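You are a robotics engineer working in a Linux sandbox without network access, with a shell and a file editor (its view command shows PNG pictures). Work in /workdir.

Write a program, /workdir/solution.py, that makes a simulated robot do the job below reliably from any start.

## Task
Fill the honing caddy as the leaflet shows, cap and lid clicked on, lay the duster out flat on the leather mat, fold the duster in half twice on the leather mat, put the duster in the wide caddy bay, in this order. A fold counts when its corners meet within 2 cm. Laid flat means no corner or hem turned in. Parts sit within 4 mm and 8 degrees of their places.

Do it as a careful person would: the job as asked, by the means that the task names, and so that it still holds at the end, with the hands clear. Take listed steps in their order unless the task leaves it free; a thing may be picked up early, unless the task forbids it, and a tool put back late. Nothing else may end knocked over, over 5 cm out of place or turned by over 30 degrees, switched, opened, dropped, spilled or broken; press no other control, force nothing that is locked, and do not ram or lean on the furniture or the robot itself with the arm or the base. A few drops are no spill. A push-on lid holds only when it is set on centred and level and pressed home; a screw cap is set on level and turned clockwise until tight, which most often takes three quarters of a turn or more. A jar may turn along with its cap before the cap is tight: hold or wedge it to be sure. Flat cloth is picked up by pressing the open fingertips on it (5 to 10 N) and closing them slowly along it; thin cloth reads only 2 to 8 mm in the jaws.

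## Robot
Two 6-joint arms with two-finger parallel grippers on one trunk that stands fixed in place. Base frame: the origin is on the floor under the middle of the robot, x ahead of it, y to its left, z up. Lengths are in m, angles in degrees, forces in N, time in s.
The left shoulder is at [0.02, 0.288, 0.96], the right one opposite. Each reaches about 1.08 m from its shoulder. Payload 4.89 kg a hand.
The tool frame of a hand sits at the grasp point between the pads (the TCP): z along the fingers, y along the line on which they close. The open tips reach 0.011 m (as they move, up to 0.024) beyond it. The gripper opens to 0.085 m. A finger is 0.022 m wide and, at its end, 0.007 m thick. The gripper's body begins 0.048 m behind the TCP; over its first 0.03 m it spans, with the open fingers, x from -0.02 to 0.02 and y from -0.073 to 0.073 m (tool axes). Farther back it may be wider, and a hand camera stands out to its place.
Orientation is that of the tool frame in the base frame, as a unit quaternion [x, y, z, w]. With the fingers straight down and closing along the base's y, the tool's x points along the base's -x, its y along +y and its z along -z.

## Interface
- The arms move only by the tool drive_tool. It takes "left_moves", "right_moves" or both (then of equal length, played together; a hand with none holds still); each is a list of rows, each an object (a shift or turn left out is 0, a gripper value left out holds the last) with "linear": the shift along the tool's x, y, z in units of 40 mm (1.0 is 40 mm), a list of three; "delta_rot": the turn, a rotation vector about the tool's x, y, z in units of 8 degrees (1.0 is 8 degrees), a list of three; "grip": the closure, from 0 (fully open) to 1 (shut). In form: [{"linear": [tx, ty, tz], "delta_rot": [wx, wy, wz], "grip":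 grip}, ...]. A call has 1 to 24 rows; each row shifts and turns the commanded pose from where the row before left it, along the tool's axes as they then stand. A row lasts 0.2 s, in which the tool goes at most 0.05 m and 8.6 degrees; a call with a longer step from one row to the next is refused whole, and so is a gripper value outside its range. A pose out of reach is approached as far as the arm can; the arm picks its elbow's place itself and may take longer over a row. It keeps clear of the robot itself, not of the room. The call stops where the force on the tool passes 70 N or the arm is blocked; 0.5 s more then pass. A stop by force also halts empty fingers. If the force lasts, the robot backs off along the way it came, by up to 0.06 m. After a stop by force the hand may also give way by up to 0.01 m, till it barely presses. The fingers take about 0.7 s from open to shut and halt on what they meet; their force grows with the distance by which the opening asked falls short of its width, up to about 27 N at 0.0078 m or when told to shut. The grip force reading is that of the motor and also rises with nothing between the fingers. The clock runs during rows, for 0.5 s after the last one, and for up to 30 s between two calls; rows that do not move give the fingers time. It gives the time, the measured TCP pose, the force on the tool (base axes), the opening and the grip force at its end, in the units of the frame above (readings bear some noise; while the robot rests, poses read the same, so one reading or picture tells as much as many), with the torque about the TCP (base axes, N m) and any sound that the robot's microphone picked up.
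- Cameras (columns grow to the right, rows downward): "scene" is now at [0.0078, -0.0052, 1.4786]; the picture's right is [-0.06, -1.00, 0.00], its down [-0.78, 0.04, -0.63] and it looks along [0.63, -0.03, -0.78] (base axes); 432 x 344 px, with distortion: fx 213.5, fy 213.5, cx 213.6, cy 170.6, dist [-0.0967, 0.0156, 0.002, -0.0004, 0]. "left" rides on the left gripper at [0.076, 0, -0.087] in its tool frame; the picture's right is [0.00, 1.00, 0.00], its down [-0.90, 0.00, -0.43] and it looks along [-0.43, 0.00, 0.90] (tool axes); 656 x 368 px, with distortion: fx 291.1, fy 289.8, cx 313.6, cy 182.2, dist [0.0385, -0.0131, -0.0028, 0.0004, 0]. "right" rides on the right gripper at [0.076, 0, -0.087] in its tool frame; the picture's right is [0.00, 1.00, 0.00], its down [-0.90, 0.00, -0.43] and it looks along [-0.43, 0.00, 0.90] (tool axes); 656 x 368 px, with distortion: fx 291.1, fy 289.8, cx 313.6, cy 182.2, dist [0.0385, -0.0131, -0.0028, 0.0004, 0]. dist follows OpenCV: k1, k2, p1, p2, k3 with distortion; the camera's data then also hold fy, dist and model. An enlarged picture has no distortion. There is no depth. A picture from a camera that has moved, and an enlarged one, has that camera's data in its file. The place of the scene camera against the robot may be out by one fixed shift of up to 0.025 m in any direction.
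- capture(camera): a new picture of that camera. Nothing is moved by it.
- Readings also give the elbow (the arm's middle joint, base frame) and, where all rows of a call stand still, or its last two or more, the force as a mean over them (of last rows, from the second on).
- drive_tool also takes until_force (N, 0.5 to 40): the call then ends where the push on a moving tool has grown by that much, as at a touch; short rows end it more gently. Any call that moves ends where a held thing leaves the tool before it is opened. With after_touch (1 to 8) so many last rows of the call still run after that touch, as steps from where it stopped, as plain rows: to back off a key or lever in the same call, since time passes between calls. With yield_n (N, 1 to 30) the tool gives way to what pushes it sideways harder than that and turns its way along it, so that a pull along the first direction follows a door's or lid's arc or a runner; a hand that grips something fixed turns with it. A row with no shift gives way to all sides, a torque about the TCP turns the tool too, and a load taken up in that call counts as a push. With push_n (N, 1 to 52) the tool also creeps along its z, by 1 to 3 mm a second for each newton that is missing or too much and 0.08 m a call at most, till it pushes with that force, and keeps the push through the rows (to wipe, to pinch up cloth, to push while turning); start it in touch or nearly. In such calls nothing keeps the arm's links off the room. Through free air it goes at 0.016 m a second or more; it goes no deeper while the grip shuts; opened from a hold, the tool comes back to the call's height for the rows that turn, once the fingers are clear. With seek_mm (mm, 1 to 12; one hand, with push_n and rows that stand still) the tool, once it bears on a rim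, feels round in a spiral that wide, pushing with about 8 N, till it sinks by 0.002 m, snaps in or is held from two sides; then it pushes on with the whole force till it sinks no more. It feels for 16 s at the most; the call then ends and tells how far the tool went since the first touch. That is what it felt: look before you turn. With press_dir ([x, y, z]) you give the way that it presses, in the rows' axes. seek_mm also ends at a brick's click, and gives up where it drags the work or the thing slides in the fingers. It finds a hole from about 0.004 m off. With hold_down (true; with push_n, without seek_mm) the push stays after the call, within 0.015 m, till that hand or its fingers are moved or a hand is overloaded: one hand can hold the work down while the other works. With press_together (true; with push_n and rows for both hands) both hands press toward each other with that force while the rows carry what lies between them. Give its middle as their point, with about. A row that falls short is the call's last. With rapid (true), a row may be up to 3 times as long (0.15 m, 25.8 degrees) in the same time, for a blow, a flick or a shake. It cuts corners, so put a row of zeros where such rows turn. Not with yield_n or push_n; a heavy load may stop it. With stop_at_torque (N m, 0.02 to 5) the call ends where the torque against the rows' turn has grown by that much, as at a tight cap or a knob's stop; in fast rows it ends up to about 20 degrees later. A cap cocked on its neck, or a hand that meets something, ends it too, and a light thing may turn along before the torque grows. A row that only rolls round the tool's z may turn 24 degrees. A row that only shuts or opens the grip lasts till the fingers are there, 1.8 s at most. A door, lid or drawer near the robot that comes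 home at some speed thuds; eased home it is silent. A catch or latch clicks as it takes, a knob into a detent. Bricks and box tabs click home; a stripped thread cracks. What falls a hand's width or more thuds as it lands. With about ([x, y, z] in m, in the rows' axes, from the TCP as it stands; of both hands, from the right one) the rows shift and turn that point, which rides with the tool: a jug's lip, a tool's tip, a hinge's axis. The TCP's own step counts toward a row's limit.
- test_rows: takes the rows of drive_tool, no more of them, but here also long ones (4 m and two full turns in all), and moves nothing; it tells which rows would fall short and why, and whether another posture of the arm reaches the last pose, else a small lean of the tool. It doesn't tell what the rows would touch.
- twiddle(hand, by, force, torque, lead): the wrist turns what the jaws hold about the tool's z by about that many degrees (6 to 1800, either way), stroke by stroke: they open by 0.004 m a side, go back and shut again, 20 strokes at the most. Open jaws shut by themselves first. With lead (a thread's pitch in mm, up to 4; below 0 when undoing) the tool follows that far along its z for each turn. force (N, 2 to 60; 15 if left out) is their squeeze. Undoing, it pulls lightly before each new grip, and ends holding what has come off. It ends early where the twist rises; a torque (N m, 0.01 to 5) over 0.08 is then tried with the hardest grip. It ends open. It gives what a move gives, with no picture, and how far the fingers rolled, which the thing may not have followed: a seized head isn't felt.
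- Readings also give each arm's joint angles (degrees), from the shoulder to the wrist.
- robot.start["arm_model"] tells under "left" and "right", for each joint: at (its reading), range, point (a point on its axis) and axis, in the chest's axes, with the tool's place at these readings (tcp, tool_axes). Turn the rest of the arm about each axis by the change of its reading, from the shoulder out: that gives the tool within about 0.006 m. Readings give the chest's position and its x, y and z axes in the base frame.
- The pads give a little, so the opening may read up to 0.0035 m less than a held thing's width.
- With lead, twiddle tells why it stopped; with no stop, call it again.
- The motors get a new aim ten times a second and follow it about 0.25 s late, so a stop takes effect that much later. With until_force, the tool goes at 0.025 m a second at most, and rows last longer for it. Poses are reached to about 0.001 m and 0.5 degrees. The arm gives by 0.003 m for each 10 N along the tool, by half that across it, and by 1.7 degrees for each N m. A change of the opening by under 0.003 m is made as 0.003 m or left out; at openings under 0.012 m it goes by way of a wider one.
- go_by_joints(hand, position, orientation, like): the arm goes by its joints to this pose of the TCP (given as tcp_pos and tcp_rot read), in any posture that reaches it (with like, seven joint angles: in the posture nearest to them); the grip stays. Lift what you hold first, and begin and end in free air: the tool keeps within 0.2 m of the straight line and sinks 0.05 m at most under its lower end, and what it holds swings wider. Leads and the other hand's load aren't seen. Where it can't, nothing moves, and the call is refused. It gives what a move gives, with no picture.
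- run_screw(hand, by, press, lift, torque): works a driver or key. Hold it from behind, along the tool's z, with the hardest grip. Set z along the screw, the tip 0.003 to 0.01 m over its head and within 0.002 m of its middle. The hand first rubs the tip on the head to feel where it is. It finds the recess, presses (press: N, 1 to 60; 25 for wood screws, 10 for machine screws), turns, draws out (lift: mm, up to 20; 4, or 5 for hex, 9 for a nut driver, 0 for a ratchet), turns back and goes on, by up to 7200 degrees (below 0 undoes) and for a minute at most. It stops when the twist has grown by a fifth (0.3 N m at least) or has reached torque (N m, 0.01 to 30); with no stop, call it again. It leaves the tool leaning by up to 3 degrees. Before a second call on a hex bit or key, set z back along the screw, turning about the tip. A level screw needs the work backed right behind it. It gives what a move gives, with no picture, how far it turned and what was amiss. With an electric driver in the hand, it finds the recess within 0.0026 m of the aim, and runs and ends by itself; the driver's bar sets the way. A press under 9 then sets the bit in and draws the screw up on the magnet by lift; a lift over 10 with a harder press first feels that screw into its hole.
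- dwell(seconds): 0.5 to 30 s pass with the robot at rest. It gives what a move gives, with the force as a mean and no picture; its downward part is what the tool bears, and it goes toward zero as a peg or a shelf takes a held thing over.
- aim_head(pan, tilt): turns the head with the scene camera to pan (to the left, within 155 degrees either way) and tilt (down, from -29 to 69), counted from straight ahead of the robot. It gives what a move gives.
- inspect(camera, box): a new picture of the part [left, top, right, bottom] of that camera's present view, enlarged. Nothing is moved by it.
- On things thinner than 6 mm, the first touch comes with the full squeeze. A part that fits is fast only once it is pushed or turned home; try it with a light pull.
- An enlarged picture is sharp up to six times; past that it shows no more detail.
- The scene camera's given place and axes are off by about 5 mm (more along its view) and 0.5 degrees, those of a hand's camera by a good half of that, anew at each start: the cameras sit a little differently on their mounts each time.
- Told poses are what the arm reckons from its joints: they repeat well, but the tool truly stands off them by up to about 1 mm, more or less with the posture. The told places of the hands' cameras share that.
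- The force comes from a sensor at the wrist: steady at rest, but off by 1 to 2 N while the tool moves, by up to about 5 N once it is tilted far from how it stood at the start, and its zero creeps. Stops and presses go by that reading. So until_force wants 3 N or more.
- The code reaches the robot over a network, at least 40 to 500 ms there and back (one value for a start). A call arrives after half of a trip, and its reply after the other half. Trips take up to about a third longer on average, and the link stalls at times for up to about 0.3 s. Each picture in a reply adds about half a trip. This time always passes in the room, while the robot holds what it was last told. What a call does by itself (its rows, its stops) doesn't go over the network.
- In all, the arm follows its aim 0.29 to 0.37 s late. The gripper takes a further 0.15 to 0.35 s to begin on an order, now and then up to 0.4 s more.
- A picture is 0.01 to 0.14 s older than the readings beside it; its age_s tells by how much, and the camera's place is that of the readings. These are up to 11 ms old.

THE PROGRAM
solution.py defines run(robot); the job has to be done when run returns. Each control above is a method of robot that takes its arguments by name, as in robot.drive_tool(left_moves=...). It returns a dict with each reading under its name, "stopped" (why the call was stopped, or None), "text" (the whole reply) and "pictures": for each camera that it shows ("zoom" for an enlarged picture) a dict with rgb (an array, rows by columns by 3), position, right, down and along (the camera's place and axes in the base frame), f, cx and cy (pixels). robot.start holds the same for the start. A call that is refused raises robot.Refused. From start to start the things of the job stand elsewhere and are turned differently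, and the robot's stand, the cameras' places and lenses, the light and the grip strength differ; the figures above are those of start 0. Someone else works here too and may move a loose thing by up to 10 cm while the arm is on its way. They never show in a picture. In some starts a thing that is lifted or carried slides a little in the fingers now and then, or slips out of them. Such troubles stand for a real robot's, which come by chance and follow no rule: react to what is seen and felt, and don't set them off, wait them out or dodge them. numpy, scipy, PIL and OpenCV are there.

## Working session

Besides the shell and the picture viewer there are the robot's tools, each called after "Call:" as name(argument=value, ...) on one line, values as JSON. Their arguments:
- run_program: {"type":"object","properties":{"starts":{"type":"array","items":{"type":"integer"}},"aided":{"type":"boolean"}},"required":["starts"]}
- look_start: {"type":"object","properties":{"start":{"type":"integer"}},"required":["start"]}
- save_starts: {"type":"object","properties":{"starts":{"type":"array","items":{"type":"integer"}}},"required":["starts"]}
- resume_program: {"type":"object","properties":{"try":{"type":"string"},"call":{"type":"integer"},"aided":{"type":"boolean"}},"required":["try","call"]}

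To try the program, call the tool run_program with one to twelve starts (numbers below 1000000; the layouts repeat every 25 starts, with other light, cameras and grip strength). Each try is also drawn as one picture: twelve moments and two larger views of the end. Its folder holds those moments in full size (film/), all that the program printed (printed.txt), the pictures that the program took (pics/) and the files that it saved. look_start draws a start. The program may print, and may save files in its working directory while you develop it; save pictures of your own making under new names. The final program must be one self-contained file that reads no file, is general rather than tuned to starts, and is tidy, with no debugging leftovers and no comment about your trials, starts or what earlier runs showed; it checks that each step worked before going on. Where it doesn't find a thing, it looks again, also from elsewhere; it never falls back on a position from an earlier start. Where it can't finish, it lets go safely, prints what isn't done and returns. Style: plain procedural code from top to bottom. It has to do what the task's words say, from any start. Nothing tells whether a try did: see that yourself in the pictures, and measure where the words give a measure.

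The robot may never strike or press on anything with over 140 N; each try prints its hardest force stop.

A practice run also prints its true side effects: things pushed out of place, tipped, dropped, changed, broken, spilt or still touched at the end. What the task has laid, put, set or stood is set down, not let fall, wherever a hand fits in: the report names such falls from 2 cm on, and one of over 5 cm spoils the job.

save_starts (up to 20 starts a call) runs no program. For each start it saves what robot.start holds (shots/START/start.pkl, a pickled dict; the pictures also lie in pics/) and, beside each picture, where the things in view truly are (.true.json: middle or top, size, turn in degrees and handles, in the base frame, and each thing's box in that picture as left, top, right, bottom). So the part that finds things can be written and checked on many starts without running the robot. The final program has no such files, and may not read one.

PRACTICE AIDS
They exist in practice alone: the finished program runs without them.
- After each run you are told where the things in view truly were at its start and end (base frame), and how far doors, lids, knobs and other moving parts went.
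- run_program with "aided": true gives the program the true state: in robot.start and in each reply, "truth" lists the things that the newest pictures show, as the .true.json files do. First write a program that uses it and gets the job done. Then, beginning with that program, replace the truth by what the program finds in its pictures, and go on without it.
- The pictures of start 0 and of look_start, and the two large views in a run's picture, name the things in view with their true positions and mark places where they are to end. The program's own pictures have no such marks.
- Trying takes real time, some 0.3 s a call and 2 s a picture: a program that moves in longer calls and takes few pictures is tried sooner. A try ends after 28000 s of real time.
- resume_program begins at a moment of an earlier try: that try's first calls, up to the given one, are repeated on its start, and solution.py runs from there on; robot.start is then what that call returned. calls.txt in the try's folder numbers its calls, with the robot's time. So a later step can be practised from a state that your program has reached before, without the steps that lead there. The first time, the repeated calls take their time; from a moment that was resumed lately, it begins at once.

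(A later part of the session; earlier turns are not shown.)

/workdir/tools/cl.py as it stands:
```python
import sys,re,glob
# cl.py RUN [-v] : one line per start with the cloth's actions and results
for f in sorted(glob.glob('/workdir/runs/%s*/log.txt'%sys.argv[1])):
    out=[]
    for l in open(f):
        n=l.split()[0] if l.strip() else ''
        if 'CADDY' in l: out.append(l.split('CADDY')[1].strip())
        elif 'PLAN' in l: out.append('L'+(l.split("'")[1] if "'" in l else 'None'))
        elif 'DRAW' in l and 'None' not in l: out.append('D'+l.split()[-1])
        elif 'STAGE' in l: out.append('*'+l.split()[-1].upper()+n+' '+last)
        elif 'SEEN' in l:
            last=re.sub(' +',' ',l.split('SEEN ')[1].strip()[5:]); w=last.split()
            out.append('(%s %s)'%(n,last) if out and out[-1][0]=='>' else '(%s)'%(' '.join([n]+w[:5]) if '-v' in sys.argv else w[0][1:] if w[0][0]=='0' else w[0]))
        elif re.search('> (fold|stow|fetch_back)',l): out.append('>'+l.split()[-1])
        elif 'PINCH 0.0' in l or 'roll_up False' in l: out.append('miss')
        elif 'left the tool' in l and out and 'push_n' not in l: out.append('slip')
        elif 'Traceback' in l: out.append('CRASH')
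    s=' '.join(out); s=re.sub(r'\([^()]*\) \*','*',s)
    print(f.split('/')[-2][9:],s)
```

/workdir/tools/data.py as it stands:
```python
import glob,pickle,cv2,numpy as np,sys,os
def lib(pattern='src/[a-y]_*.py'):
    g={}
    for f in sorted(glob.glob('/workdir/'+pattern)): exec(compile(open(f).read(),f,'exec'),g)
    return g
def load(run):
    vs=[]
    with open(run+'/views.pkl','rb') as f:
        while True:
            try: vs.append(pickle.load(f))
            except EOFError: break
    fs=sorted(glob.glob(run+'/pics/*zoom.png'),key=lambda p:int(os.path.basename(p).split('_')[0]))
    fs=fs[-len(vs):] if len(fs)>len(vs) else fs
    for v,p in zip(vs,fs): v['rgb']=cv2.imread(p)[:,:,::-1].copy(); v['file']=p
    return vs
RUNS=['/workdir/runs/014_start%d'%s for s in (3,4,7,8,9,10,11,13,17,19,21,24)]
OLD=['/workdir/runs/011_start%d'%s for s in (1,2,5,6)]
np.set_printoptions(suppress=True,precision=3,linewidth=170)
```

Call:
run_program(starts=[110,111,112,113,114,115,116,117,118,119,120,121], aided=true)

```text
start 110: the program ran to its end; ended at 893 s after 486 calls; force stops 0; side effects: none; picture: runs/056_start110/film.png
truly, at the start (base frame, m): honing caddy middle [0.912, -0.152, 0.755], turned -48.0 degrees; coarse bench stone middle [0.754, -0.349, 0.761], turned 136.0 degrees; coarse slip stone middle [0.862, -0.406, 0.746], turned 0.0 degrees; medium bench stone middle [0.694, -0.152, 0.761], turned -38.0 degrees; medium slip stone middle [0.746, -0.277, 0.746], turned -135.0 degrees; fine bench stone middle [0.85, -0.306, 0.761], turned -54.0 degrees; fine slip stone middle [0.648, -0.177, 0.746], turned -135.0 degrees; brass wire brush middle [0.972, -0.424, 0.746], turned -128.0 degrees; honing oil bottle middle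 [1.111, -0.344, 0.79], turned -124.0 degrees; polishing paste pot middle [0.997, -0.515, 0.764], turned -168.0 degrees; nozzle cap middle [0.691, -0.227, 0.754], turned 119.0 degrees; paste pot lid middle [0.605, -0.086, 0.746], turned 0.0 degrees; duster middle [0.47, 0.04, 0.755], its own corners [[0.567, -0.025, 0.754], [0.504, -0.042, 0.75], [0.339, 0.075, 0.741], [0.518, 0.16, 0.744]], 47% lying open; leather mat top [0.721, 0.162, 0.743], turned -45.0 degrees; wide caddy bay top [0.863, -0.097, 0.748], turned -48.0 degrees
truly, at the end (base frame, m): honing caddy middle [0.912, -0.152, 0.755], turned -48.0 degrees; coarse bench stone middle [0.754, -0.349, 0.761], turned 136.0 degrees; coarse slip stone middle [0.862, -0.406, 0.746], turned 0.0 degrees; medium bench stone middle [0.694, -0.152, 0.761], turned -38.0 degrees; medium slip stone middle [0.746, -0.277, 0.746], turned -135.0 degrees; fine bench stone middle [0.85, -0.306, 0.761], turned -54.0 degrees; fine slip stone middle [0.648, -0.177, 0.746], turned -135.0 degrees; brass wire brush middle [0.972, -0.424, 0.746], turned -128.0 degrees; honing oil bottle middle [1.111, -0.344, 0.79], turned -124.0 degrees; polishing paste pot middle [0.997, -0.515, 0.764], turned -168.0 degrees; nozzle cap middle [0.691, -0.227, 0.754], turned 119.0 degrees; paste pot lid middle [0.605, -0.086, 0.746], turned 0.0 degrees; duster middle [0.656, 0.164, 0.754], its own corners [[0.649, 0.116, 0.745], [0.654, 0.137, 0.752], [0.647, 0.111, 0.744], [0.656, 0.122, 0.745]], 18% lying open; leather mat top [0.721, 0.162, 0.743], turned -45.0 degrees; wide caddy bay top [0.863, -0.097, 0.748], turned -48.0 degrees
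Not done: coarse bench stone in its place, medium bench stone in its place, fine bench stone in its place, fine slip stone in its place, medium slip stone in its place, coarse slip stone in its place, brush in its place, pot in its place, bottle in its place, lid in its place, cap in its place, duster laid flat, duster folded once, duster folded twice, duster put in the bay.
calls 486 real 2421 cpu 34

start 111: the program ran to its end; ended at 955 s after 472 calls; force stops 0; side effects: none; picture: runs/056_start111/film.png
truly, at the start (base frame, m): honing caddy middle [0.821, -0.231, 0.755], turned -48.0 degrees; coarse bench stone middle [0.493, -0.235, 0.761], turned -40.0 degrees; coarse slip stone middle [0.815, -0.481, 0.746], turned -135.0 degrees; medium bench stone middle [0.658, -0.283, 0.761], turned -31.0 degrees; medium slip stone middle [0.701, -0.416, 0.746], turned -135.0 degrees; fine bench stone middle [0.748, -0.38, 0.761], turned -60.0 degrees; fine slip stone middle [0.608, -0.299, 0.746], turned 0.0 degrees; brass wire brush middle [0.898, -0.546, 0.746], turned -152.0 degrees; honing oil bottle middle [0.984, -0.411, 0.79], turned 106.0 degrees; polishing paste pot middle [1.078, -0.456, 0.764], turned 125.0 degrees; nozzle cap middle [0.617, -0.135, 0.754], turned -137.0 degrees; paste pot lid middle [0.533, -0.185, 0.746], turned 18.0 degrees; duster middle [0.415, -0.044, 0.756], its own corners [[0.51, -0.092, 0.754], [0.453, -0.107, 0.746], [0.275, -0.004, 0.742], [0.494, 0.047, 0.744]], 44% lying open; leather mat top [0.651, 0.092, 0.743], turned -45.0 degrees; wide caddy bay top [0.772, -0.176, 0.748], turned -48.0 degrees
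truly, at the end (base frame, m): honing caddy middle [0.821, -0.231, 0.755], turned -48.0 degrees; coarse bench stone middle [0.493, -0.235, 0.761], turned -40.0 degrees; coarse slip stone middle [0.815, -0.481, 0.746], turned -135.0 degrees; medium bench stone middle [0.658, -0.283, 0.761], turned -31.0 degrees; medium slip stone middle [0.701, -0.416, 0.746], turned -135.0 degrees; fine bench stone middle [0.748, -0.38, 0.761], turned -60.0 degrees; fine slip stone middle [0.608, -0.299, 0.746], turned 0.0 degrees; brass wire brush middle [0.898, -0.546, 0.746], turned -152.0 degrees; honing oil bottle middle [0.984, -0.411, 0.79], turned 106.0 degrees; polishing paste pot middle [1.078, -0.456, 0.764], turned 125.0 degrees; nozzle cap middle [0.617, -0.135, 0.754], turned -137.0 degrees; paste pot lid middle [0.533, -0.185, 0.746], turned 18.0 degrees; duster middle [0.586, 0.065, 0.757], its own corners [[0.491, 0.094, 0.771], [0.637, -0.043, 0.749], [0.709, 0.026, 0.754], [0.524, 0.062, 0.756]], 37% lying open; leather mat top [0.651, 0.092, 0.743], turned -45.0 degrees; wide caddy bay top [0.772, -0.176, 0.748], turned -48.0 degrees
Not done: coarse bench stone in its place, medium bench stone in its place, fine bench stone in its place, fine slip stone in its place, medium slip stone in its place, coarse slip stone in its place, brush in its place, pot in its place, bottle in its place, lid in its place, cap in its place, duster laid flat, duster folded once, duster folded twice, duster put in the bay.
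calls 472 real 2622 cpu 44

start 112: the program ran to its end; ended at 649 s after 294 calls; force stops 1, the hardest at 70 N; side effects: none; picture: runs/056_start112/film.png
truly, at the start (base frame, m): honing caddy middle [0.808, -0.246, 0.755], turned -43.0 degrees; coarse bench stone middle [0.536, -0.167, 0.761], turned 134.0 degrees; coarse slip stone middle [0.742, -0.39, 0.746], turned -135.0 degrees; medium bench stone middle [0.614, -0.256, 0.761], turned -42.0 degrees; medium slip stone middle [0.705, -0.419, 0.746], turned 0.0 degrees; fine bench stone middle [0.984, -0.519, 0.761], turned -104.0 degrees; fine slip stone middle [0.589, -0.313, 0.746], turned 0.0 degrees; brass wire brush middle [0.876, -0.518, 0.746], turned -149.0 degrees; honing oil bottle middle [0.932, -0.598, 0.79], turned -168.0 degrees; polishing paste pot middle [1.092, -0.37, 0.764], turned 76.0 degrees; nozzle cap middle [0.552, -0.098, 0.754], turned -91.0 degrees; paste pot lid middle [0.498, -0.204, 0.746], turned -36.0 degrees; duster middle [0.397, -0.06, 0.755], its own corners [[0.501, -0.1, 0.747], [0.452, -0.127, 0.745], [0.266, -0.019, 0.741], [0.458, 0.005, 0.741]], 38% lying open; leather mat top [0.651, 0.092, 0.743], turned -45.0 degrees; wide caddy bay top [0.754, -0.196, 0.748], turned -43.0 degrees
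truly, at the end (base frame, m): honing caddy middle [0.808, -0.246, 0.755], turned -43.0 degrees; coarse bench stone middle [0.536, -0.167, 0.761], turned 134.0 degrees; coarse slip stone middle [0.742, -0.39, 0.746], turned -135.0 degrees; medium bench stone middle [0.614, -0.256, 0.761], turned -42.0 degrees; medium slip stone middle [0.705, -0.419, 0.746], turned 0.0 degrees; fine bench stone middle [0.984, -0.519, 0.761], turned -104.0 degrees; fine slip stone middle [0.589, -0.313, 0.746], turned 0.0 degrees; brass wire brush middle [0.876, -0.518, 0.746], turned -149.0 degrees; honing oil bottle middle [0.932, -0.598, 0.79], turned -168.0 degrees; polishing paste pot middle [1.092, -0.37, 0.764], turned 76.0 degrees; nozzle cap middle [0.552, -0.098, 0.754], turned -91.0 degrees; paste pot lid middle [0.498, -0.204, 0.746], turned -36.0 degrees; duster middle [0.644, 0.023, 0.755], its own corners [[0.606, 0.126, 0.768], [0.651, -0.04, 0.751], [0.661, 0.012, 0.746], [0.586, 0.049, 0.744]], 29% lying open; leather mat top [0.651, 0.092, 0.743], turned -45.0 degrees; wide caddy bay top [0.754, -0.196, 0.748], turned -43.0 degrees
Not done: coarse bench stone in its place, medium bench stone in its place, fine bench stone in its place, fine slip stone in its place, medium slip stone in its place, coarse slip stone in its place, brush in its place, pot in its place, bottle in its place, lid in its place, cap in its place, duster laid flat, duster folded once, duster folded twice, duster put in the bay.
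calls 294 real 2597 cpu 34

start 113: the program ran to its end; ended at 726 s after 307 calls; force stops 0; side effects: none; picture: runs/056_start113/film.png
truly, at the start (base frame, m): honing caddy middle [0.832, -0.305, 0.755], turned -46.0 degrees; coarse bench stone middle [0.728, -0.406, 0.761], turned -35.0 degrees; coarse slip stone middle [0.78, -0.553, 0.746], turned 0.0 degrees; medium bench stone middle [0.619, -0.315, 0.761], turned -62.0 degrees; medium slip stone middle [0.697, -0.487, 0.746], turned -135.0 degrees; fine bench stone middle [0.929, -0.658, 0.761], turned 23.0 degrees; fine slip stone middle [0.592, -0.369, 0.746], turned 0.0 degrees; brass wire brush middle [0.856, -0.595, 0.746], turned -150.0 degrees; honing oil bottle middle [1.01, -0.445, 0.79], turned 79.0 degrees; polishing paste pot middle [1.114, -0.439, 0.764], turned 141.0 degrees; nozzle cap middle [0.544, -0.188, 0.754], turned -105.0 degrees; paste pot lid middle [0.472, -0.234, 0.746], turned -147.0 degrees; duster middle [0.411, -0.122, 0.756], its own corners [[0.515, -0.157, 0.741], [0.457, -0.202, 0.744], [0.289, -0.079, 0.741], [0.465, -0.052, 0.741]], 37% lying open; leather mat top [0.651, 0.021, 0.743], turned -45.0 degrees; wide caddy bay top [0.781, -0.252, 0.748], turned -46.0 degrees
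truly, at the end (base frame, m): honing caddy middle [0.832, -0.305, 0.755], turned -46.0 degrees; coarse bench stone middle [0.728, -0.406, 0.761], turned -35.0 degrees; coarse slip stone middle [0.78, -0.553, 0.746], turned 0.0 degrees; medium bench stone middle [0.619, -0.315, 0.761], turned -62.0 degrees; medium slip stone middle [0.697, -0.487, 0.746], turned -135.0 degrees; fine bench stone middle [0.929, -0.658, 0.761], turned 23.0 degrees; fine slip stone middle [0.592, -0.369, 0.746], turned 0.0 degrees; brass wire brush middle [0.856, -0.595, 0.746], turned -150.0 degrees; honing oil bottle middle [1.01, -0.445, 0.79], turned 79.0 degrees; polishing paste pot middle [1.114, -0.439, 0.764], turned 141.0 degrees; nozzle cap middle [0.544, -0.188, 0.754], turned -105.0 degrees; paste pot lid middle [0.472, -0.234, 0.746], turned -147.0 degrees; duster middle [0.605, 0.043, 0.751], its own corners [[0.531, -0.073, 0.744], [0.684, 0.01, 0.744], [0.637, 0.197, 0.745], [0.532, 0.04, 0.755]], 56% lying open; leather mat top [0.651, 0.021, 0.743], turned -45.0 degrees; wide caddy bay top [0.781, -0.252, 0.748], turned -46.0 degrees
Not done: coarse bench stone in its place, medium bench stone in its place, fine bench stone in its place, fine slip stone in its place, medium slip stone in its place, coarse slip stone in its place, brush in its place, pot in its place, bottle in its place, lid in its place, cap in its place, duster laid flat, duster folded once, duster folded twice, duster put in the bay.
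calls 307 real 2499 cpu 35

start 114: the program ran to its end; ended at 841 s after 397 calls; force stops 0; side effects: none; picture: runs/056_start114/film.png
truly, at the start (base frame, m): honing caddy middle [0.85, -0.24, 0.755], turned -48.0 degrees; coarse bench stone middle [0.739, -0.349, 0.761], turned -49.0 degrees; coarse slip stone middle [0.747, -0.462, 0.746], turned 0.0 degrees; medium bench stone middle [0.588, -0.216, 0.761], turned 113.0 degrees; medium slip stone middle [0.669, -0.351, 0.746], turned 0.0 degrees; fine bench stone middle [0.827, -0.445, 0.761], turned -32.0 degrees; fine slip stone middle [0.564, -0.302, 0.746], turned 0.0 degrees; brass wire brush middle [0.939, -0.498, 0.746], turned -122.0 degrees; honing oil bottle middle [1.042, -0.505, 0.79], turned 45.0 degrees; polishing paste pot middle [1.094, -0.358, 0.764], turned -153.0 degrees; nozzle cap middle [0.46, -0.152, 0.754], turned 11.0 degrees; paste pot lid middle [0.505, -0.242, 0.746], turned -138.0 degrees; duster middle [0.407, -0.051, 0.756], its own corners [[0.516, -0.069, 0.756], [0.466, -0.117, 0.741], [0.282, -0.015, 0.741], [0.459, 0.016, 0.741]], 35% lying open; leather mat top [0.651, 0.092, 0.743], turned -45.0 degrees; wide caddy bay top [0.801, -0.185, 0.748], turned -48.0 degrees
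truly, at the end (base frame, m): honing caddy middle [0.85, -0.24, 0.755], turned -48.0 degrees; coarse bench stone middle [0.739, -0.349, 0.761], turned -49.0 degrees; coarse slip stone middle [0.747, -0.462, 0.746], turned 0.0 degrees; medium bench stone middle [0.588, -0.216, 0.761], turned 113.0 degrees; medium slip stone middle [0.669, -0.351, 0.746], turned 0.0 degrees; fine bench stone middle [0.827, -0.445, 0.761], turned -32.0 degrees; fine slip stone middle [0.564, -0.302, 0.746], turned 0.0 degrees; brass wire brush middle [0.939, -0.498, 0.746], turned -122.0 degrees; honing oil bottle middle [1.042, -0.505, 0.79], turned 45.0 degrees; polishing paste pot middle [1.094, -0.358, 0.764], turned -153.0 degrees; nozzle cap middle [0.46, -0.152, 0.754], turned 11.0 degrees; paste pot lid middle [0.505, -0.242, 0.746], turned -138.0 degrees; duster middle [0.588, 0.124, 0.75], its own corners [[0.745, 0.104, 0.744], [0.607, 0.178, 0.744], [0.482, 0.191, 0.76], [0.582, -0.003, 0.755]], 61% lying open; leather mat top [0.651, 0.092, 0.743], turned -45.0 degrees; wide caddy bay top [0.801, -0.185, 0.748], turned -48.0 degrees
Not done: coarse bench stone in its place, medium bench stone in its place, fine bench stone in its place, fine slip stone in its place, medium slip stone in its place, coarse slip stone in its place, brush in its place, pot in its place, bottle in its place, lid in its place, cap in its place, duster laid flat, duster folded once, duster folded twice, duster put in the bay.
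calls 397 real 2641 cpu 36

start 115: the program ran to its end; ended at 723 s after 325 calls; force stops 0; side effects: none; picture: runs/056_start115/film.png
truly, at the start (base frame, m): honing caddy middle [0.826, -0.239, 0.755], turned -48.0 degrees; coarse bench stone middle [0.544, -0.221, 0.761], turned -140.0 degrees; coarse slip stone middle [0.766, -0.404, 0.746], turned -172.0 degrees; medium bench stone middle [0.657, -0.287, 0.761], turned -41.0 degrees; medium slip stone middle [0.665, -0.381, 0.746], turned 0.0 degrees; fine bench stone middle [1.016, -0.404, 0.761], turned 35.0 degrees; fine slip stone middle [0.57, -0.307, 0.746], turned -135.0 degrees; brass wire brush middle [0.883, -0.503, 0.746], turned -129.0 degrees; honing oil bottle middle [0.929, -0.613, 0.79], turned 21.0 degrees; polishing paste pot middle [1.086, -0.454, 0.764], turned -102.0 degrees; nozzle cap middle [0.506, -0.2, 0.754], turned 114.0 degrees; paste pot lid middle [0.575, -0.121, 0.746], turned 41.0 degrees; duster middle [0.405, -0.056, 0.753], its own corners [[0.515, -0.086, 0.752], [0.456, -0.127, 0.741], [0.302, -0.011, 0.741], [0.431, 0.073, 0.741]], 47% lying open; leather mat top [0.651, 0.092, 0.743], turned -45.0 degrees; wide caddy bay top [0.777, -0.184, 0.748], turned -48.0 degrees
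truly, at the end (base frame, m): honing caddy middle [0.826, -0.239, 0.755], turned -48.0 degrees; coarse bench stone middle [0.544, -0.221, 0.761], turned -140.0 degrees; coarse slip stone middle [0.766, -0.404, 0.746], turned -172.0 degrees; medium bench stone middle [0.657, -0.287, 0.761], turned -41.0 degrees; medium slip stone middle [0.665, -0.381, 0.746], turned 0.0 degrees; fine bench stone middle [1.016, -0.404, 0.761], turned 35.0 degrees; fine slip stone middle [0.57, -0.307, 0.746], turned -135.0 degrees; brass wire brush middle [0.883, -0.503, 0.746], turned -129.0 degrees; honing oil bottle middle [0.929, -0.613, 0.79], turned 21.0 degrees; polishing paste pot middle [1.086, -0.454, 0.764], turned -102.0 degrees; nozzle cap middle [0.506, -0.2, 0.754], turned 114.0 degrees; paste pot lid middle [0.575, -0.121, 0.746], turned 41.0 degrees; duster middle [0.56, 0.034, 0.757], its own corners [[0.555, 0.115, 0.753], [0.471, 0.079, 0.752], [0.535, -0.047, 0.762], [0.622, 0.016, 0.744]], 30% lying open; leather mat top [0.651, 0.092, 0.743], turned -45.0 degrees; wide caddy bay top [0.777, -0.184, 0.748], turned -48.0 degrees
Not done: coarse bench stone in its place, medium bench stone in its place, fine bench stone in its place, fine slip stone in its place, medium slip stone in its place, coarse slip stone in its place, brush in its place, pot in its place, bottle in its place, lid in its place, cap in its place, duster laid flat, duster folded once, duster folded twice, duster put in the bay.
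calls 325 real 2563 cpu 36

start 116: the program ran to its end; ended at 837 s after 393 calls; force stops 0; side effects: none; picture: runs/056_start116/film.png
truly, at the start (base frame, m): honing caddy middle [0.839, -0.248, 0.755], turned -46.0 degrees; coarse bench stone middle [0.734, -0.361, 0.761], turned -53.0 degrees; coarse slip stone middle [0.782, -0.47, 0.746], turned 0.0 degrees; medium bench stone middle [0.598, -0.156, 0.761], turned -90.0 degrees; medium slip stone middle [0.711, -0.395, 0.746], turned -135.0 degrees; fine bench stone middle [0.951, -0.537, 0.761], turned -156.0 degrees; fine slip stone middle [0.573, -0.267, 0.746], turned 0.0 degrees; brass wire brush middle [0.889, -0.523, 0.746], turned -134.0 degrees; honing oil bottle middle [1.075, -0.331, 0.79], turned -12.0 degrees; polishing paste pot middle [1.102, -0.45, 0.764], turned 150.0 degrees; nozzle cap middle [0.644, -0.4, 0.754], turned -138.0 degrees; paste pot lid middle [0.472, -0.213, 0.746], turned 116.0 degrees; duster middle [0.421, -0.048, 0.754], its own corners [[0.529, -0.089, 0.749], [0.482, -0.117, 0.744], [0.306, -0.001, 0.741], [0.477, 0.046, 0.741]], 41% lying open; leather mat top [0.651, 0.092, 0.743], turned -45.0 degrees; wide caddy bay top [0.787, -0.195, 0.748], turned -46.0 degrees
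truly, at the end (base frame, m): honing caddy middle [0.839, -0.248, 0.755], turned -46.0 degrees; coarse bench stone middle [0.734, -0.361, 0.761], turned -53.0 degrees; coarse slip stone middle [0.782, -0.47, 0.746], turned 0.0 degrees; medium bench stone middle [0.598, -0.156, 0.761], turned -90.0 degrees; medium slip stone middle [0.711, -0.395, 0.746], turned -135.0 degrees; fine bench stone middle [0.951, -0.537, 0.761], turned -156.0 degrees; fine slip stone middle [0.573, -0.267, 0.746], turned 0.0 degrees; brass wire brush middle [0.889, -0.523, 0.746], turned -134.0 degrees; honing oil bottle middle [1.075, -0.331, 0.79], turned -12.0 degrees; polishing paste pot middle [1.102, -0.45, 0.764], turned 150.0 degrees; nozzle cap middle [0.644, -0.4, 0.754], turned -138.0 degrees; paste pot lid middle [0.472, -0.213, 0.746], turned 116.0 degrees; duster middle [0.651, 0.102, 0.764], its own corners [[0.698, 0.122, 0.761], [0.662, 0.128, 0.756], [0.685, 0.076, 0.744], [0.694, 0.085, 0.746]], 13% lying open; leather mat top [0.651, 0.092, 0.743], turned -45.0 degrees; wide caddy bay top [0.787, -0.195, 0.748], turned -46.0 degrees
Not done: coarse bench stone in its place, medium bench stone in its place, fine bench stone in its place, fine slip stone in its place, medium slip stone in its place, coarse slip stone in its place, brush in its place, pot in its place, bottle in its place, lid in its place, cap in its place, duster laid flat, duster folded once, duster folded twice, duster put in the bay.
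calls 393 real 2605 cpu 41

start 117: the program ran to its end; ended at 1313 s after 603 calls; force stops 0; side effects: none; picture: runs/056_start117/film.png
truly, at the start (base frame, m): honing caddy middle [0.871, -0.188, 0.755], turned -50.0 degrees; coarse bench stone middle [0.829, -0.404, 0.761], turned -53.0 degrees; coarse slip stone middle [0.813, -0.444, 0.746], turned 0.0 degrees; medium bench stone middle [0.591, -0.135, 0.761], turned -57.0 degrees; medium slip stone middle [0.734, -0.37, 0.746], turned 0.0 degrees; fine bench stone middle [1.075, -0.477, 0.761], turned -176.0 degrees; fine slip stone middle [0.586, -0.228, 0.746], turned 0.0 degrees; brass wire brush middle [0.983, -0.416, 0.746], turned -139.0 degrees; honing oil bottle middle [0.974, -0.527, 0.79], turned -170.0 degrees; polishing paste pot middle [1.1, -0.324, 0.764], turned -33.0 degrees; nozzle cap middle [0.779, -0.304, 0.754], turned 24.0 degrees; paste pot lid middle [0.497, -0.153, 0.746], turned -93.0 degrees; duster middle [0.414, -0.007, 0.752], its own corners [[0.529, -0.042, 0.751], [0.479, -0.072, 0.748], [0.299, 0.025, 0.741], [0.437, 0.116, 0.741]], 46% lying open; leather mat top [0.686, 0.127, 0.743], turned -45.0 degrees; wide caddy bay top [0.824, -0.132, 0.748], turned -50.0 degrees
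truly, at the end (base frame, m): honing caddy middle [0.871, -0.188, 0.755], turned -50.0 degrees; coarse bench stone middle [0.829, -0.404, 0.761], turned -53.0 degrees; coarse slip stone middle [0.813, -0.444, 0.746], turned 0.0 degrees; medium bench stone middle [0.591, -0.135, 0.761], turned -57.0 degrees; medium slip stone middle [0.734, -0.37, 0.746], turned 0.0 degrees; fine bench stone middle [1.075, -0.477, 0.761], turned -176.0 degrees; fine slip stone middle [0.586, -0.228, 0.746], turned 0.0 degrees; brass wire brush middle [0.983, -0.416, 0.746], turned -139.0 degrees; honing oil bottle middle [0.974, -0.527, 0.79], turned -170.0 degrees; polishing paste pot middle [1.1, -0.324, 0.764], turned -33.0 degrees; nozzle cap middle [0.779, -0.304, 0.754], turned 24.0 degrees; paste pot lid middle [0.497, -0.153, 0.746], turned -93.0 degrees; duster middle [0.717, 0.066, 0.754], its own corners [[0.703, 0.012, 0.744], [0.728, -0.014, 0.744], [0.729, -0.016, 0.744], [0.7, 0.044, 0.744]], 20% lying open; leather mat top [0.686, 0.127, 0.743], turned -45.0 degrees; wide caddy bay top [0.824, -0.132, 0.748], turned -50.0 degrees
Not done: coarse bench stone in its place, medium bench stone in its place, fine bench stone in its place, fine slip stone in its place, medium slip stone in its place, coarse slip stone in its place, brush in its place, pot in its place, bottle in its place, lid in its place, cap in its place, duster laid flat, duster folded once, duster folded twice, duster put in the bay.
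calls 603 real 2435 cpu 57

start 118: the program ran to its end; ended at 1020 s after 411 calls; force stops 1, the hardest at 70 N; side effects: none; picture: runs/056_start118/film.png
truly, at the start (base frame, m): honing caddy middle [0.856, -0.212, 0.755], turned -45.0 degrees; coarse bench stone middle [0.763, -0.329, 0.761], turned 123.0 degrees; coarse slip stone middle [0.824, -0.474, 0.746], turned 0.0 degrees; medium bench stone middle [0.68, -0.24, 0.761], turned -55.0 degrees; medium slip stone middle [0.708, -0.357, 0.746], turned 0.0 degrees; fine bench stone middle [1.047, -0.47, 0.761], turned -115.0 degrees; fine slip stone middle [0.578, -0.223, 0.746], turned -135.0 degrees; brass wire brush middle [0.917, -0.509, 0.746], turned -134.0 degrees; honing oil bottle middle [1.004, -0.412, 0.79], turned 52.0 degrees; polishing paste pot middle [0.84, -0.4, 0.764], turned -143.0 degrees; paste pot lid middle [0.609, -0.117, 0.746], turned 40.0 degrees; duster middle [0.436, -0.021, 0.756], its own corners [[0.541, -0.039, 0.744], [0.492, -0.068, 0.745], [0.296, -0.003, 0.741], [0.5, 0.065, 0.741]], 40% lying open; leather mat top [0.686, 0.127, 0.743], turned -45.0 degrees; wide caddy bay top [0.804, -0.16, 0.748], turned -45.0 degrees
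truly, at the end (base frame, m): honing caddy middle [0.856, -0.212, 0.755], turned -45.0 degrees; coarse bench stone middle [0.763, -0.329, 0.761], turned 123.0 degrees; medium bench stone middle [0.68, -0.24, 0.761], turned -55.0 degrees; medium slip stone middle [0.708, -0.357, 0.746], turned 0.0 degrees; fine bench stone middle [1.047, -0.47, 0.761], turned -115.0 degrees; fine slip stone middle [0.578, -0.223, 0.746], turned -135.0 degrees; brass wire brush middle [0.917, -0.509, 0.746], turned -134.0 degrees; honing oil bottle middle [1.004, -0.412, 0.79], turned 52.0 degrees; polishing paste pot middle [0.84, -0.4, 0.764], turned -143.0 degrees; paste pot lid middle [0.609, -0.117, 0.746], turned 40.0 degrees; duster middle [0.684, 0.134, 0.761], its own corners [[0.646, 0.106, 0.748], [0.691, 0.184, 0.744], [0.711, 0.143, 0.744], [0.634, 0.132, 0.744]], 20% lying open; leather mat top [0.686, 0.127, 0.743], turned -45.0 degrees; wide caddy bay top [0.804, -0.16, 0.748], turned -45.0 degrees
Not done: coarse bench stone in its place, medium bench stone in its place, fine bench stone in its place, fine slip stone in its place, medium slip stone in its place, coarse slip stone in its place, brush in its place, pot in its place, bottle in its place, lid in its place, cap in its place, duster laid flat, duster folded once, duster folded twice, duster put in the bay.
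calls 411 real 2438 cpu 57

start 119: the program ran to its end; ended at 731 s after 331 calls; force stops 0; side effects: none; picture: runs/056_start119/film.png
truly, at the start (base frame, m): honing caddy middle [0.833, -0.243, 0.755], turned -41.0 degrees; coarse bench stone middle [0.651, -0.277, 0.761], turned 135.0 degrees; coarse slip stone middle [0.8, -0.476, 0.746], turned 0.0 degrees; medium bench stone middle [0.531, -0.281, 0.761], turned 140.0 degrees; medium slip stone middle [0.731, -0.41, 0.746], turned -135.0 degrees; fine bench stone middle [1.078, -0.452, 0.761], turned 147.0 degrees; fine slip stone middle [0.601, -0.274, 0.746], turned -135.0 degrees; brass wire brush middle [0.899, -0.515, 0.746], turned -115.0 degrees; honing oil bottle middle [0.94, -0.583, 0.79], turned 46.0 degrees; polishing paste pot middle [1.118, -0.391, 0.764], turned 153.0 degrees; nozzle cap middle [0.578, -0.132, 0.754], turned 49.0 degrees; paste pot lid middle [0.49, -0.153, 0.746], turned -44.0 degrees; duster middle [0.404, -0.039, 0.753], its own corners [[0.51, -0.092, 0.755], [0.456, -0.127, 0.743], [0.29, 0.002, 0.741], [0.45, 0.073, 0.742]], 47% lying open; leather mat top [0.651, 0.092, 0.743], turned -45.0 degrees; wide caddy bay top [0.777, -0.195, 0.748], turned -41.0 degrees
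truly, at the end (base frame, m): honing caddy middle [0.833, -0.243, 0.755], turned -41.0 degrees; coarse bench stone middle [0.651, -0.277, 0.761], turned 135.0 degrees; coarse slip stone middle [0.8, -0.476, 0.746], turned 0.0 degrees; medium bench stone middle [0.531, -0.281, 0.761], turned 140.0 degrees; medium slip stone middle [0.731, -0.41, 0.746], turned -135.0 degrees; fine bench stone middle [1.078, -0.452, 0.761], turned 147.0 degrees; fine slip stone middle [0.601, -0.274, 0.746], turned -135.0 degrees; brass wire brush middle [0.899, -0.515, 0.746], turned -115.0 degrees; honing oil bottle middle [0.94, -0.583, 0.79], turned 46.0 degrees; polishing paste pot middle [1.118, -0.391, 0.764], turned 153.0 degrees; nozzle cap middle [0.578, -0.132, 0.754], turned 49.0 degrees; paste pot lid middle [0.49, -0.153, 0.746], turned -44.0 degrees; duster middle [0.564, 0.116, 0.758], its own corners [[0.59, 0.064, 0.772], [0.514, 0.081, 0.743], [0.591, 0.233, 0.748], [0.653, 0.075, 0.746]], 36% lying open; leather mat top [0.651, 0.092, 0.743], turned -45.0 degrees; wide caddy bay top [0.777, -0.195, 0.748], turned -41.0 degrees
Not done: coarse bench stone in its place, medium bench stone in its place, fine bench stone in its place, fine slip stone in its place, medium slip stone in its place, coarse slip stone in its place, brush in its place, pot in its place, bottle in its place, lid in its place, cap in its place, duster laid flat, duster folded once, duster folded twice, duster put in the bay.
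calls 331 real 2565 cpu 28

start 120: the program ran to its end; ended at 793 s after 392 calls; force stops 0; side effects: none; picture: runs/056_start120/film.png
truly, at the start (base frame, m): honing caddy middle [0.878, -0.186, 0.755], turned -45.0 degrees; coarse bench stone middle [0.792, -0.283, 0.761], turned -45.0 degrees; coarse slip stone middle [0.828, -0.393, 0.746], turned -135.0 degrees; medium bench stone middle [0.663, -0.058, 0.761], turned -52.0 degrees; medium slip stone middle [0.762, -0.317, 0.746], turned 0.0 degrees; fine bench stone middle [1.024, -0.553, 0.761], turned 132.0 degrees; fine slip stone middle [0.636, -0.191, 0.746], turned -135.0 degrees; brass wire brush middle [0.995, -0.409, 0.746], turned -118.0 degrees; honing oil bottle middle [1.111, -0.326, 0.79], turned 69.0 degrees; polishing paste pot middle [1.091, -0.419, 0.764], turned 80.0 degrees; nozzle cap middle [0.692, -0.271, 0.754], turned 142.0 degrees; paste pot lid middle [0.595, -0.108, 0.746], turned 159.0 degrees; duster middle [0.484, 0.018, 0.756], its own corners [[0.586, -0.007, 0.751], [0.532, -0.054, 0.747], [0.348, 0.036, 0.741], [0.535, 0.134, 0.746]], 45% lying open; leather mat top [0.721, 0.162, 0.743], turned -45.0 degrees; wide caddy bay top [0.826, -0.134, 0.748], turned -45.0 degrees
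truly, at the end (base frame, m): honing caddy middle [0.878, -0.186, 0.755], turned -45.0 degrees; coarse bench stone middle [0.792, -0.283, 0.761], turned -45.0 degrees; coarse slip stone middle [0.828, -0.393, 0.746], turned -135.0 degrees; medium bench stone middle [0.663, -0.058, 0.761], turned -52.0 degrees; medium slip stone middle [0.762, -0.317, 0.746], turned 0.0 degrees; fine bench stone middle [1.024, -0.553, 0.761], turned 132.0 degrees; fine slip stone middle [0.636, -0.191, 0.746], turned -135.0 degrees; brass wire brush middle [0.995, -0.409, 0.746], turned -118.0 degrees; honing oil bottle middle [1.111, -0.326, 0.79], turned 69.0 degrees; polishing paste pot middle [1.091, -0.419, 0.764], turned 80.0 degrees; nozzle cap middle [0.692, -0.271, 0.754], turned 142.0 degrees; paste pot lid middle [0.595, -0.108, 0.746], turned 159.0 degrees; duster middle [0.652, 0.173, 0.758], its own corners [[0.736, 0.262, 0.747], [0.642, 0.128, 0.76], [0.629, 0.172, 0.78], [0.632, 0.107, 0.75]], 19% lying open; leather mat top [0.721, 0.162, 0.743], turned -45.0 degrees; wide caddy bay top [0.826, -0.134, 0.748], turned -45.0 degrees
Not done: coarse bench stone in its place, medium bench stone in its place, fine bench stone in its place, fine slip stone in its place, medium slip stone in its place, coarse slip stone in its place, brush in its place, pot in its place, bottle in its place, lid in its place, cap in its place, duster laid flat, duster folded once, duster folded twice, duster put in the bay.
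calls 392 real 2613 cpu 33

start 121: the program ran to its end; ended at 757 s after 329 calls; force stops 0; side effects: none; picture: runs/056_start121/film.png
truly, at the start (base frame, m): honing caddy middle [0.913, -0.161, 0.755], turned -49.0 degrees; coarse bench stone middle [0.823, -0.306, 0.761], turned -58.0 degrees; coarse slip stone middle [0.905, -0.4, 0.746], turned 27.0 degrees; medium bench stone middle [0.69, -0.165, 0.761], turned 136.0 degrees; medium slip stone middle [0.735, -0.292, 0.746], turned 0.0 degrees; fine bench stone middle [0.913, -0.502, 0.761], turned -42.0 degrees; fine slip stone middle [0.661, -0.23, 0.746], turned 0.0 degrees; brass wire brush middle [0.963, -0.44, 0.746], turned -127.0 degrees; honing oil bottle middle [1.136, -0.364, 0.79], turned 115.0 degrees; polishing paste pot middle [1.067, -0.464, 0.764], turned 77.0 degrees; nozzle cap middle [0.444, -0.045, 0.754], turned 63.0 degrees; paste pot lid middle [0.619, -0.1, 0.746], turned 143.0 degrees; duster middle [0.48, 0.039, 0.753], its own corners [[0.59, 0.007, 0.756], [0.534, -0.037, 0.743], [0.37, 0.089, 0.742], [0.54, 0.102, 0.741]], 39% lying open; leather mat top [0.721, 0.162, 0.743], turned -45.0 degrees; wide caddy bay top [0.865, -0.106, 0.748], turned -49.0 degrees
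truly, at the end (base frame, m): honing caddy middle [0.913, -0.161, 0.755], turned -49.0 degrees; coarse bench stone middle [0.823, -0.306, 0.761], turned -58.0 degrees; coarse slip stone middle [0.905, -0.4, 0.746], turned 27.0 degrees; medium bench stone middle [0.69, -0.165, 0.761], turned 136.0 degrees; medium slip stone middle [0.735, -0.292, 0.746], turned 0.0 degrees; fine bench stone middle [0.913, -0.502, 0.761], turned -42.0 degrees; fine slip stone middle [0.661, -0.23, 0.746], turned 0.0 degrees; brass wire brush middle [0.963, -0.44, 0.746], turned -127.0 degrees; honing oil bottle middle [1.136, -0.364, 0.79], turned 115.0 degrees; polishing paste pot middle [1.067, -0.464, 0.764], turned 77.0 degrees; nozzle cap middle [0.444, -0.045, 0.754], turned 63.0 degrees; paste pot lid middle [0.619, -0.1, 0.746], turned 143.0 degrees; duster middle [0.751, 0.184, 0.758], its own corners [[0.795, 0.245, 0.749], [0.73, 0.252, 0.745], [0.699, 0.261, 0.747], [0.673, 0.192, 0.745]], 25% lying open; leather mat top [0.721, 0.162, 0.743], turned -45.0 degrees; wide caddy bay top [0.865, -0.106, 0.748], turned -49.0 degrees
Not done: coarse bench stone in its place, medium bench stone in its place, fine bench stone in its place, fine slip stone in its place, medium slip stone in its place, coarse slip stone in its place, brush in its place, pot in its place, bottle in its place, lid in its place, cap in its place, duster laid flat, duster folded once, duster folded twice, duster put in the bay.
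calls 329 real 2536 cpu 33
```

```bash
cd /workdir; python tools/cl.py 056 | cut -c1-900; python tools/f2.py 056; (python tools/maps.py 056 >/dev/null 2>&1 &)
```

```text
110 False real 51 (.44) L+1 (.55) L-1 (.67) L+1 slip (.80) D-u92 (.97) D+u99 (1.00) D+v35 (1.00) DS292:13 (.98) D+v66 (.97) D-v58 (1.01) D+u20 (1.01) DS298:10 (1.00) DS296:7 *FLAT#215 1.01 246/8 246/3 243/7 241/8 XY [238 239 243 243 341 339] 3D 341 >fold_once slip (.88) D-u96 (1.01) D+u43 *FLAT#260 1.02 245/4 248/3 247/6 243/5 XY [240 244 244 245 343 345] 3D 344 >fold_once slip (.73) D-u138 (1.00) D+u71 *FLAT#311 1.03 247/4 248/3 248/8 243/5 XY [241 242 242 245 341 345] 3D 345 >fold_once slip (.84) D-u129 (1.02) D+u72 *FLAT#356 1.03 248/5 248/3 247/6 246/5 XY [244 241 243 246 344 345] 3D 345 >fold_once *ONCE#379 0.51 122/5 248/7 123/10 249/21 XY [ 6 242 2 247 248 241] 3D 247 >fold_again slip *TWICE#407 0.26 127/3 121/3 118/6 124/7 XY [ 9 12 2 8 10 10] 3D 12 >stow *BAY#431 0.26 125/3 128/11 117/6 127/13 XY [18 9 14 2 15 18] 3D 18 (.26) L-1 slip (.15) L+1 miss (.17)
111 False real 51 (.41) L-1 (.72) D+u91 (.94) D+v74 (.99) D-v49 (1.02) D-u25 *FLAT#97 1.02 245/3 243/3 247/3 248/3 XY [244 242 243 245 347 342] 3D 347 >fold_once slip (.86) D-u101 (1.02) D+u69 *FLAT#141 1.04 247/5 247/3 249/3 249/5 XY [246 243 244 246 348 344] 3D 348 >fold_once *ONCE#166 0.52 123/3 251/4 123/4 246/2 XY [246 3 246 3 249 243] 3D 248 >fold_again slip *TWICE#195 0.26 124/3 124/5 124/4 122/2 XY [6 3 8 1 9 5] 3D 9 >stow (#221 0.27 124/5 136/17 132/12 120/6 XY [ 7 37 20 14 33 17] 3D 37) L+1 slip (.18) L-1 (.18) L-1 (.17) L-1 (.17) L-1 (.17) L-1 (.17) L-1 (.17) L-1 (.17) L-1 (.19) L-1 slip (.25) L-1 (.35)
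112 False real 52 (.33) L+1 slip (.17) L+1 slip (.19) L-1 slip (.41) L+1 slip (.42) L-1 slip (.22) L+1 slip (.16) L-1 slip (.21) L-1 slip (.23) L-1 miss (.22) L+1 slip (.28)
113 False real 54 (.35) L-1 slip (.31) L+1 slip (.22) L+1 (.39) L+1 slip (.52) L-1 (.52) L+1 slip (.30) L+1 (.35) L-1 (.62) L-1 (.67) L+1 slip (.54)
114 False real 53 (.31) L+1 (.65) L+1 (.83) D-u109 (1.01) D+u74 *FLAT#107 1.03 247/2 247/4 249/5 245/6 XY [244 245 246 247 347 347] 3D 347 >fold_once slip (.90) D+u61 (1.03) D-u43 *FLAT#152 1.04 248/2 247/3 249/5 248/5 XY [245 245 246 247 347 348] 3D 348 >fold_once *ONCE#175 0.52 123/1 250/5 123/5 246/2 XY [244 2 248 1 246 245] 3D 247 >fold_again slip *TWICE#203 0.26 123/2 124/8 129/8 121/2 XY [8 2 7 3 8 7] 3D 8 >stow slip (.19) L-1 (.18) L-1 (.19) L-1 (.23) L-1 (.39) L+1 slip (.40) L-1 (.61)
115 False real 53 (.44) L+1 slip (.38) L+1 slip (.26) L+1 (.44) L+1 slip (.40) L-1 slip (.35) L-1 slip (.23) L+1 slip (.27) L-1 slip (.24) L-1 (.37) L-1 slip (.29) L+1 slip (.28)
116 False real 54 (.38) L+1 (.68) L-1 slip (.41) L+1 slip (.27) L-1 (.34) L+1 slip (.23) L+1 slip (.29) L+1 slip (.24) L-1 (.30) L+1 (.81) D+v82 (.88) D-u90 (.95) D+u102 *FLAT#298 1.01 243/6 246/4 244/5 246/4 XY [243 236 242 245 345 337] 3D 345 >fold_once *ONCE#322 0.50 123/5 252/7 119/7 245/16 XY [ 5 241 3 243 245 240] 3D 244 >fold_again slip (.25) L+1 slip (.18) L+1 slip (.10)
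117 False real 51 (.43) L-1 (.76) D+v96 (.84) D+v49 (.86) D+v3 (.86) L-1 (.91) D+u76 (1.02) D-u41 *FLAT#139 1.02 244/2 245/4 248/6 249/3 XY [246 243 243 247 347 344] 3D 347 >fold_once slip (.89) D-u92 (1.02) D+u54 *FLAT#187 1.04 246/4 248/4 248/5 250/4 XY [245 246 244 247 349 345] 3D 349 >fold_once *ONCE#211 0.52 123/3 249/4 123/3 248/2 XY [245 2 245 2 247 242] 3D 246 >fold_again slip slip slip *TWICE#240 0.26 125/3 125/5 124/4 122/2 XY [6 4 6 4 9 4] 3D 9 >stow slip slip *BAY#264 0.25 122/4 121/5 124/7 116/5 XY [ 3 6 24 29 6 30] 3D 29 (.25) L+1 (.18) L+1 (.18) L+1 (.18) L+1 (.18) L+1 (.18) L+1 (.18) L+1 (.18) L+1 (.18) L+1 (.18) L+1 (.18) L+1 (.18) L+1 (.18) L+1 (.18) L+1 (.18) L+1 (.18) L+1 (.18) L+1 (.18)
118 False real 53 (.37) L+1 slip (.36) L+1 (.57) L+1 slip (.33) L-1 (.49) L+1 slip (.48) L-1 slip (.21) L+1 (.55) L-1 slip (.40) L-1 slip (.28) L-1 (.17) L-1 (.17) L-1 (.17) L-1 (.17) L-1 (.17) L-1 (.17) L-1 (.17) L+1 (.17)
119 False real 54 (.44) L+1 (.68) L-1 slip (.84) D+u84 (1.01) D+v9 *FLAT#102 1.02 240/5 247/3 247/8 250/7 XY [239 239 242 246 340 343] 3D 342 >fold_once *ONCE#129 0.52 123/6 249/6 122/5 248/4 XY [ 15 231 3 243 241 233] 3D 243 >fold_again slip slip *TWICE#158 0.26 120/3 123/10 128/7 126/11 XY [11 12 2 6 4 14] 3D 13 >stow slip slip *BAY#182 0.25 123/4 124/10 121/7 121/6 XY [ 5 12 9 0 9 5] 3D 12 (.26) L-1 (.22) L-1 slip (.23) L+1 slip (.31) L+1 slip (.19) L-1 (.35)
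120 False real 51 (.40) L-1 (.88) D+u54 *FLAT#62 1.03 244/5 247/4 248/3 248/4 XY [247 245 242 248 350 343] 3D 350 >fold_once slip (.91) D-u88 (1.02) D+u37 *FLAT#110 1.04 245/3 248/5 249/4 249/3 XY [246 245 248 247 352 345] 3D 351 >fold_once *ONCE#134 0.52 122/2 253/5 124/5 248/3 XY [246 7 248 3 251 243] 3D 251 >fold_again *TWICE#163 0.27 125/4 127/6 125/4 123/4 XY [6 2 6 2 7 5] 3D 8 >stow (#186 0.27 123/8 141/13 127/10 121/5 XY [ 5 25 7 14 21 18] 3D 25) L+1 slip (.26) L-1 slip (.41) L+1 (.46) L-1 (.43) L-1 (.55) L-1 slip (.21) L-1 (.16)
121 False real 53 (.36) L-1 (.40) L+1 (.66) L-1 slip (.26) L-1 (.26) L+1 (.29) L-1 slip (.29) L-1 slip (.33) L-1 slip (.25) L+1 slip (.15) L-1 (.22) L+1 slip (.25)
056_start110 #215
   F1 [-214,18,2]    [-199,16,0]   
056_start110 #260
   F1 [-134,14,5]    [-197,18,0]   
056_start110 #311
   F1 [-189,24,4]    [-196,24,0]   
056_start110 #356
   F1 [2,0,-2]       [-1,5,-2]     
   fold_a seen   [51,125,8]       [2,1,-4]       [-2,-10,-2]    [-7,-2,0]      max 11
   stow   held   [51,128,8]       [2,-2,-4]      [-3,-10,-1]    [-7,-2,-1]     max 10
   stow   hangs  [337,-53,47]     [5,-7,4]       [11,43,38]     [-5,27,1]      max 60
   stow   half   [341,-21,9]      [7,-11,0]      [2,-1,1]       [0,17,0]       max 28
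   stow   down   [336,-33,10]     [9,-10,-1]     [4,-20,0]      [-3,0,3]       max 21
   stow   seen   [335,-33,10]     [10,-10,-1]    [5,-17,0]      [-2,0,4]       max 18
   stow   seen   [335,-33,10]     [10,-10,-1]    [5,-17,0]      [-2,0,4]       max 18
056_start111 #97
   F1 [-199,-3,1]    [-204,-1,1]   
056_start111 #141
   F1 [0,-2,0]       [2,-2,-1]     
   fold_a seen   [55,125,5]       [0,-1,-1]      [0,-9,3]       [0,-6,3]       max 9
   stow   held   [55,128,5]       [0,-4,-1]      [1,-11,4]      [2,-2,3]       max 11
   stow   hangs  [330,-70,44]     [-2,-15,6]     [-1,38,35]     [0,10,4]       max 60
   stow   half   [334,-36,9]      [1,-15,0]      [9,-15,9]      [-6,3,3]       max 24
   stow   down   [332,-55,9]      [1,-13,0]      [13,-32,3]     [-6,2,3]       max 38
   stow   seen   [332,-55,9]      [1,-13,0]      [12,-30,0]     [-6,2,3]       max 36
056_start114 #107
   F1 [-214,-3,0]    [-212,-1,0]   
056_start114 #152
   F1 [-1,-2,0]      [0,1,-2]      
   fold_a seen   [56,121,4]       [-2,-1,0]      [3,-8,2]       [4,-5,0]       max 8
   stow   held   [56,121,4]       [-2,-1,0]      [4,0,2]        [6,0,0]        max 8
   stow   down   [38,18,4]        [-10,-10,4]    [14,14,0]      [2,7,-2]       max 34
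   stow   seen   [39,19,4]        [-10,-12,0]    [6,17,0]       [5,6,0]        max 33
056_start116 #298
   F1 [4,-3,0]       [3,-2,-1]     
   fold_a seen   [53,124,4]       [4,-5,0]       [5,-7,9]       [0,-6,5]       max 12
056_start117 #139
   F1 [-213,7,0]     [-212,10,0]   
056_start117 #187
   F1 [1,-2,-1]      [1,-2,-1]     
   fold_a seen   [56,124,5]       [0,-3,0]       [-1,-9,2]      [-3,-5,2]      max 9
   stow   held   [56,126,6]       [0,-5,-1]      [3,-9,1]       [-1,-1,1]      max 9
   stow   hangs  [320,-58,37]     [-2,-15,11]    [2,9,16]       [1,8,3]        max 24
   stow   half   [331,-16,10]     [-15,-24,0]    [-4,22,2]      [-2,18,3]      max 47
   stow   down   [336,-33,10]     [-14,-26,-1]   [-4,-7,4]      [-4,1,0]       max 29
   stow   seen   [336,-33,10]     [-14,-26,-1]   [-4,-4,4]      [-3,2,0]       max 30
   stow   seen   [336,-33,10]     [-14,-26,-1]   [-4,-4,4]      [-3,2,0]       max 30
056_start119 #102
   F1 [-2,-2,-6]     [-11,10,0]    
   fold_a seen   [54,122,6]       [-2,-1,-2]     [-4,-13,0]     [-6,-3,0]      max 13
   stow   held   [54,128,4]       [-2,-7,0]      [-6,-3,2]      [-3,1,0]       max 8
   stow   hangs  [335,-69,40]     [4,-6,6]       [-10,6,12]     [-4,3,2]       max 19
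   stow   half   [332,-37,10]     [2,-17,-2]     [-10,7,-2]     [-1,6,0]       max 26
   stow   down   [336,-54,8]      [2,-9,0]       [-4,0,2]       [0,0,2]        max 11
   stow   seen   [336,-54,8]      [2,-9,0]       [-5,0,2]       [0,0,2]        max 11
   stow   seen   [336,-54,8]      [2,-9,0]       [-5,0,2]       [0,0,2]        max 11
056_start120 #62
   F1 [-220,11,4]    [-213,9,0]    
056_start120 #110
   F1 [2,-2,0]       [5,-5,-2]     
   fold_a seen   [54,123,4]       [2,-1,-2]      [0,-7,4]       [-1,-6,2]      max 8
   stow   held   [54,124,4]       [2,-2,-2]      [9,-11,2]      [3,0,2]        max 14
   stow   hangs  [326,-101,32]    [4,-10,10]     [12,2,26]      [2,9,2]        max 28
   stow   half   [339,-52,8]      [-2,-29,0]     [0,-14,2]      [-3,7,0]       max 36
   stow   down   [335,-75,8]      [5,-13,0]      [6,-22,4]      [-5,3,2]       max 27
   stow   seen   [335,-75,8]      [5,-13,0]      [7,-20,4]      [-5,3,2]       max 26
```

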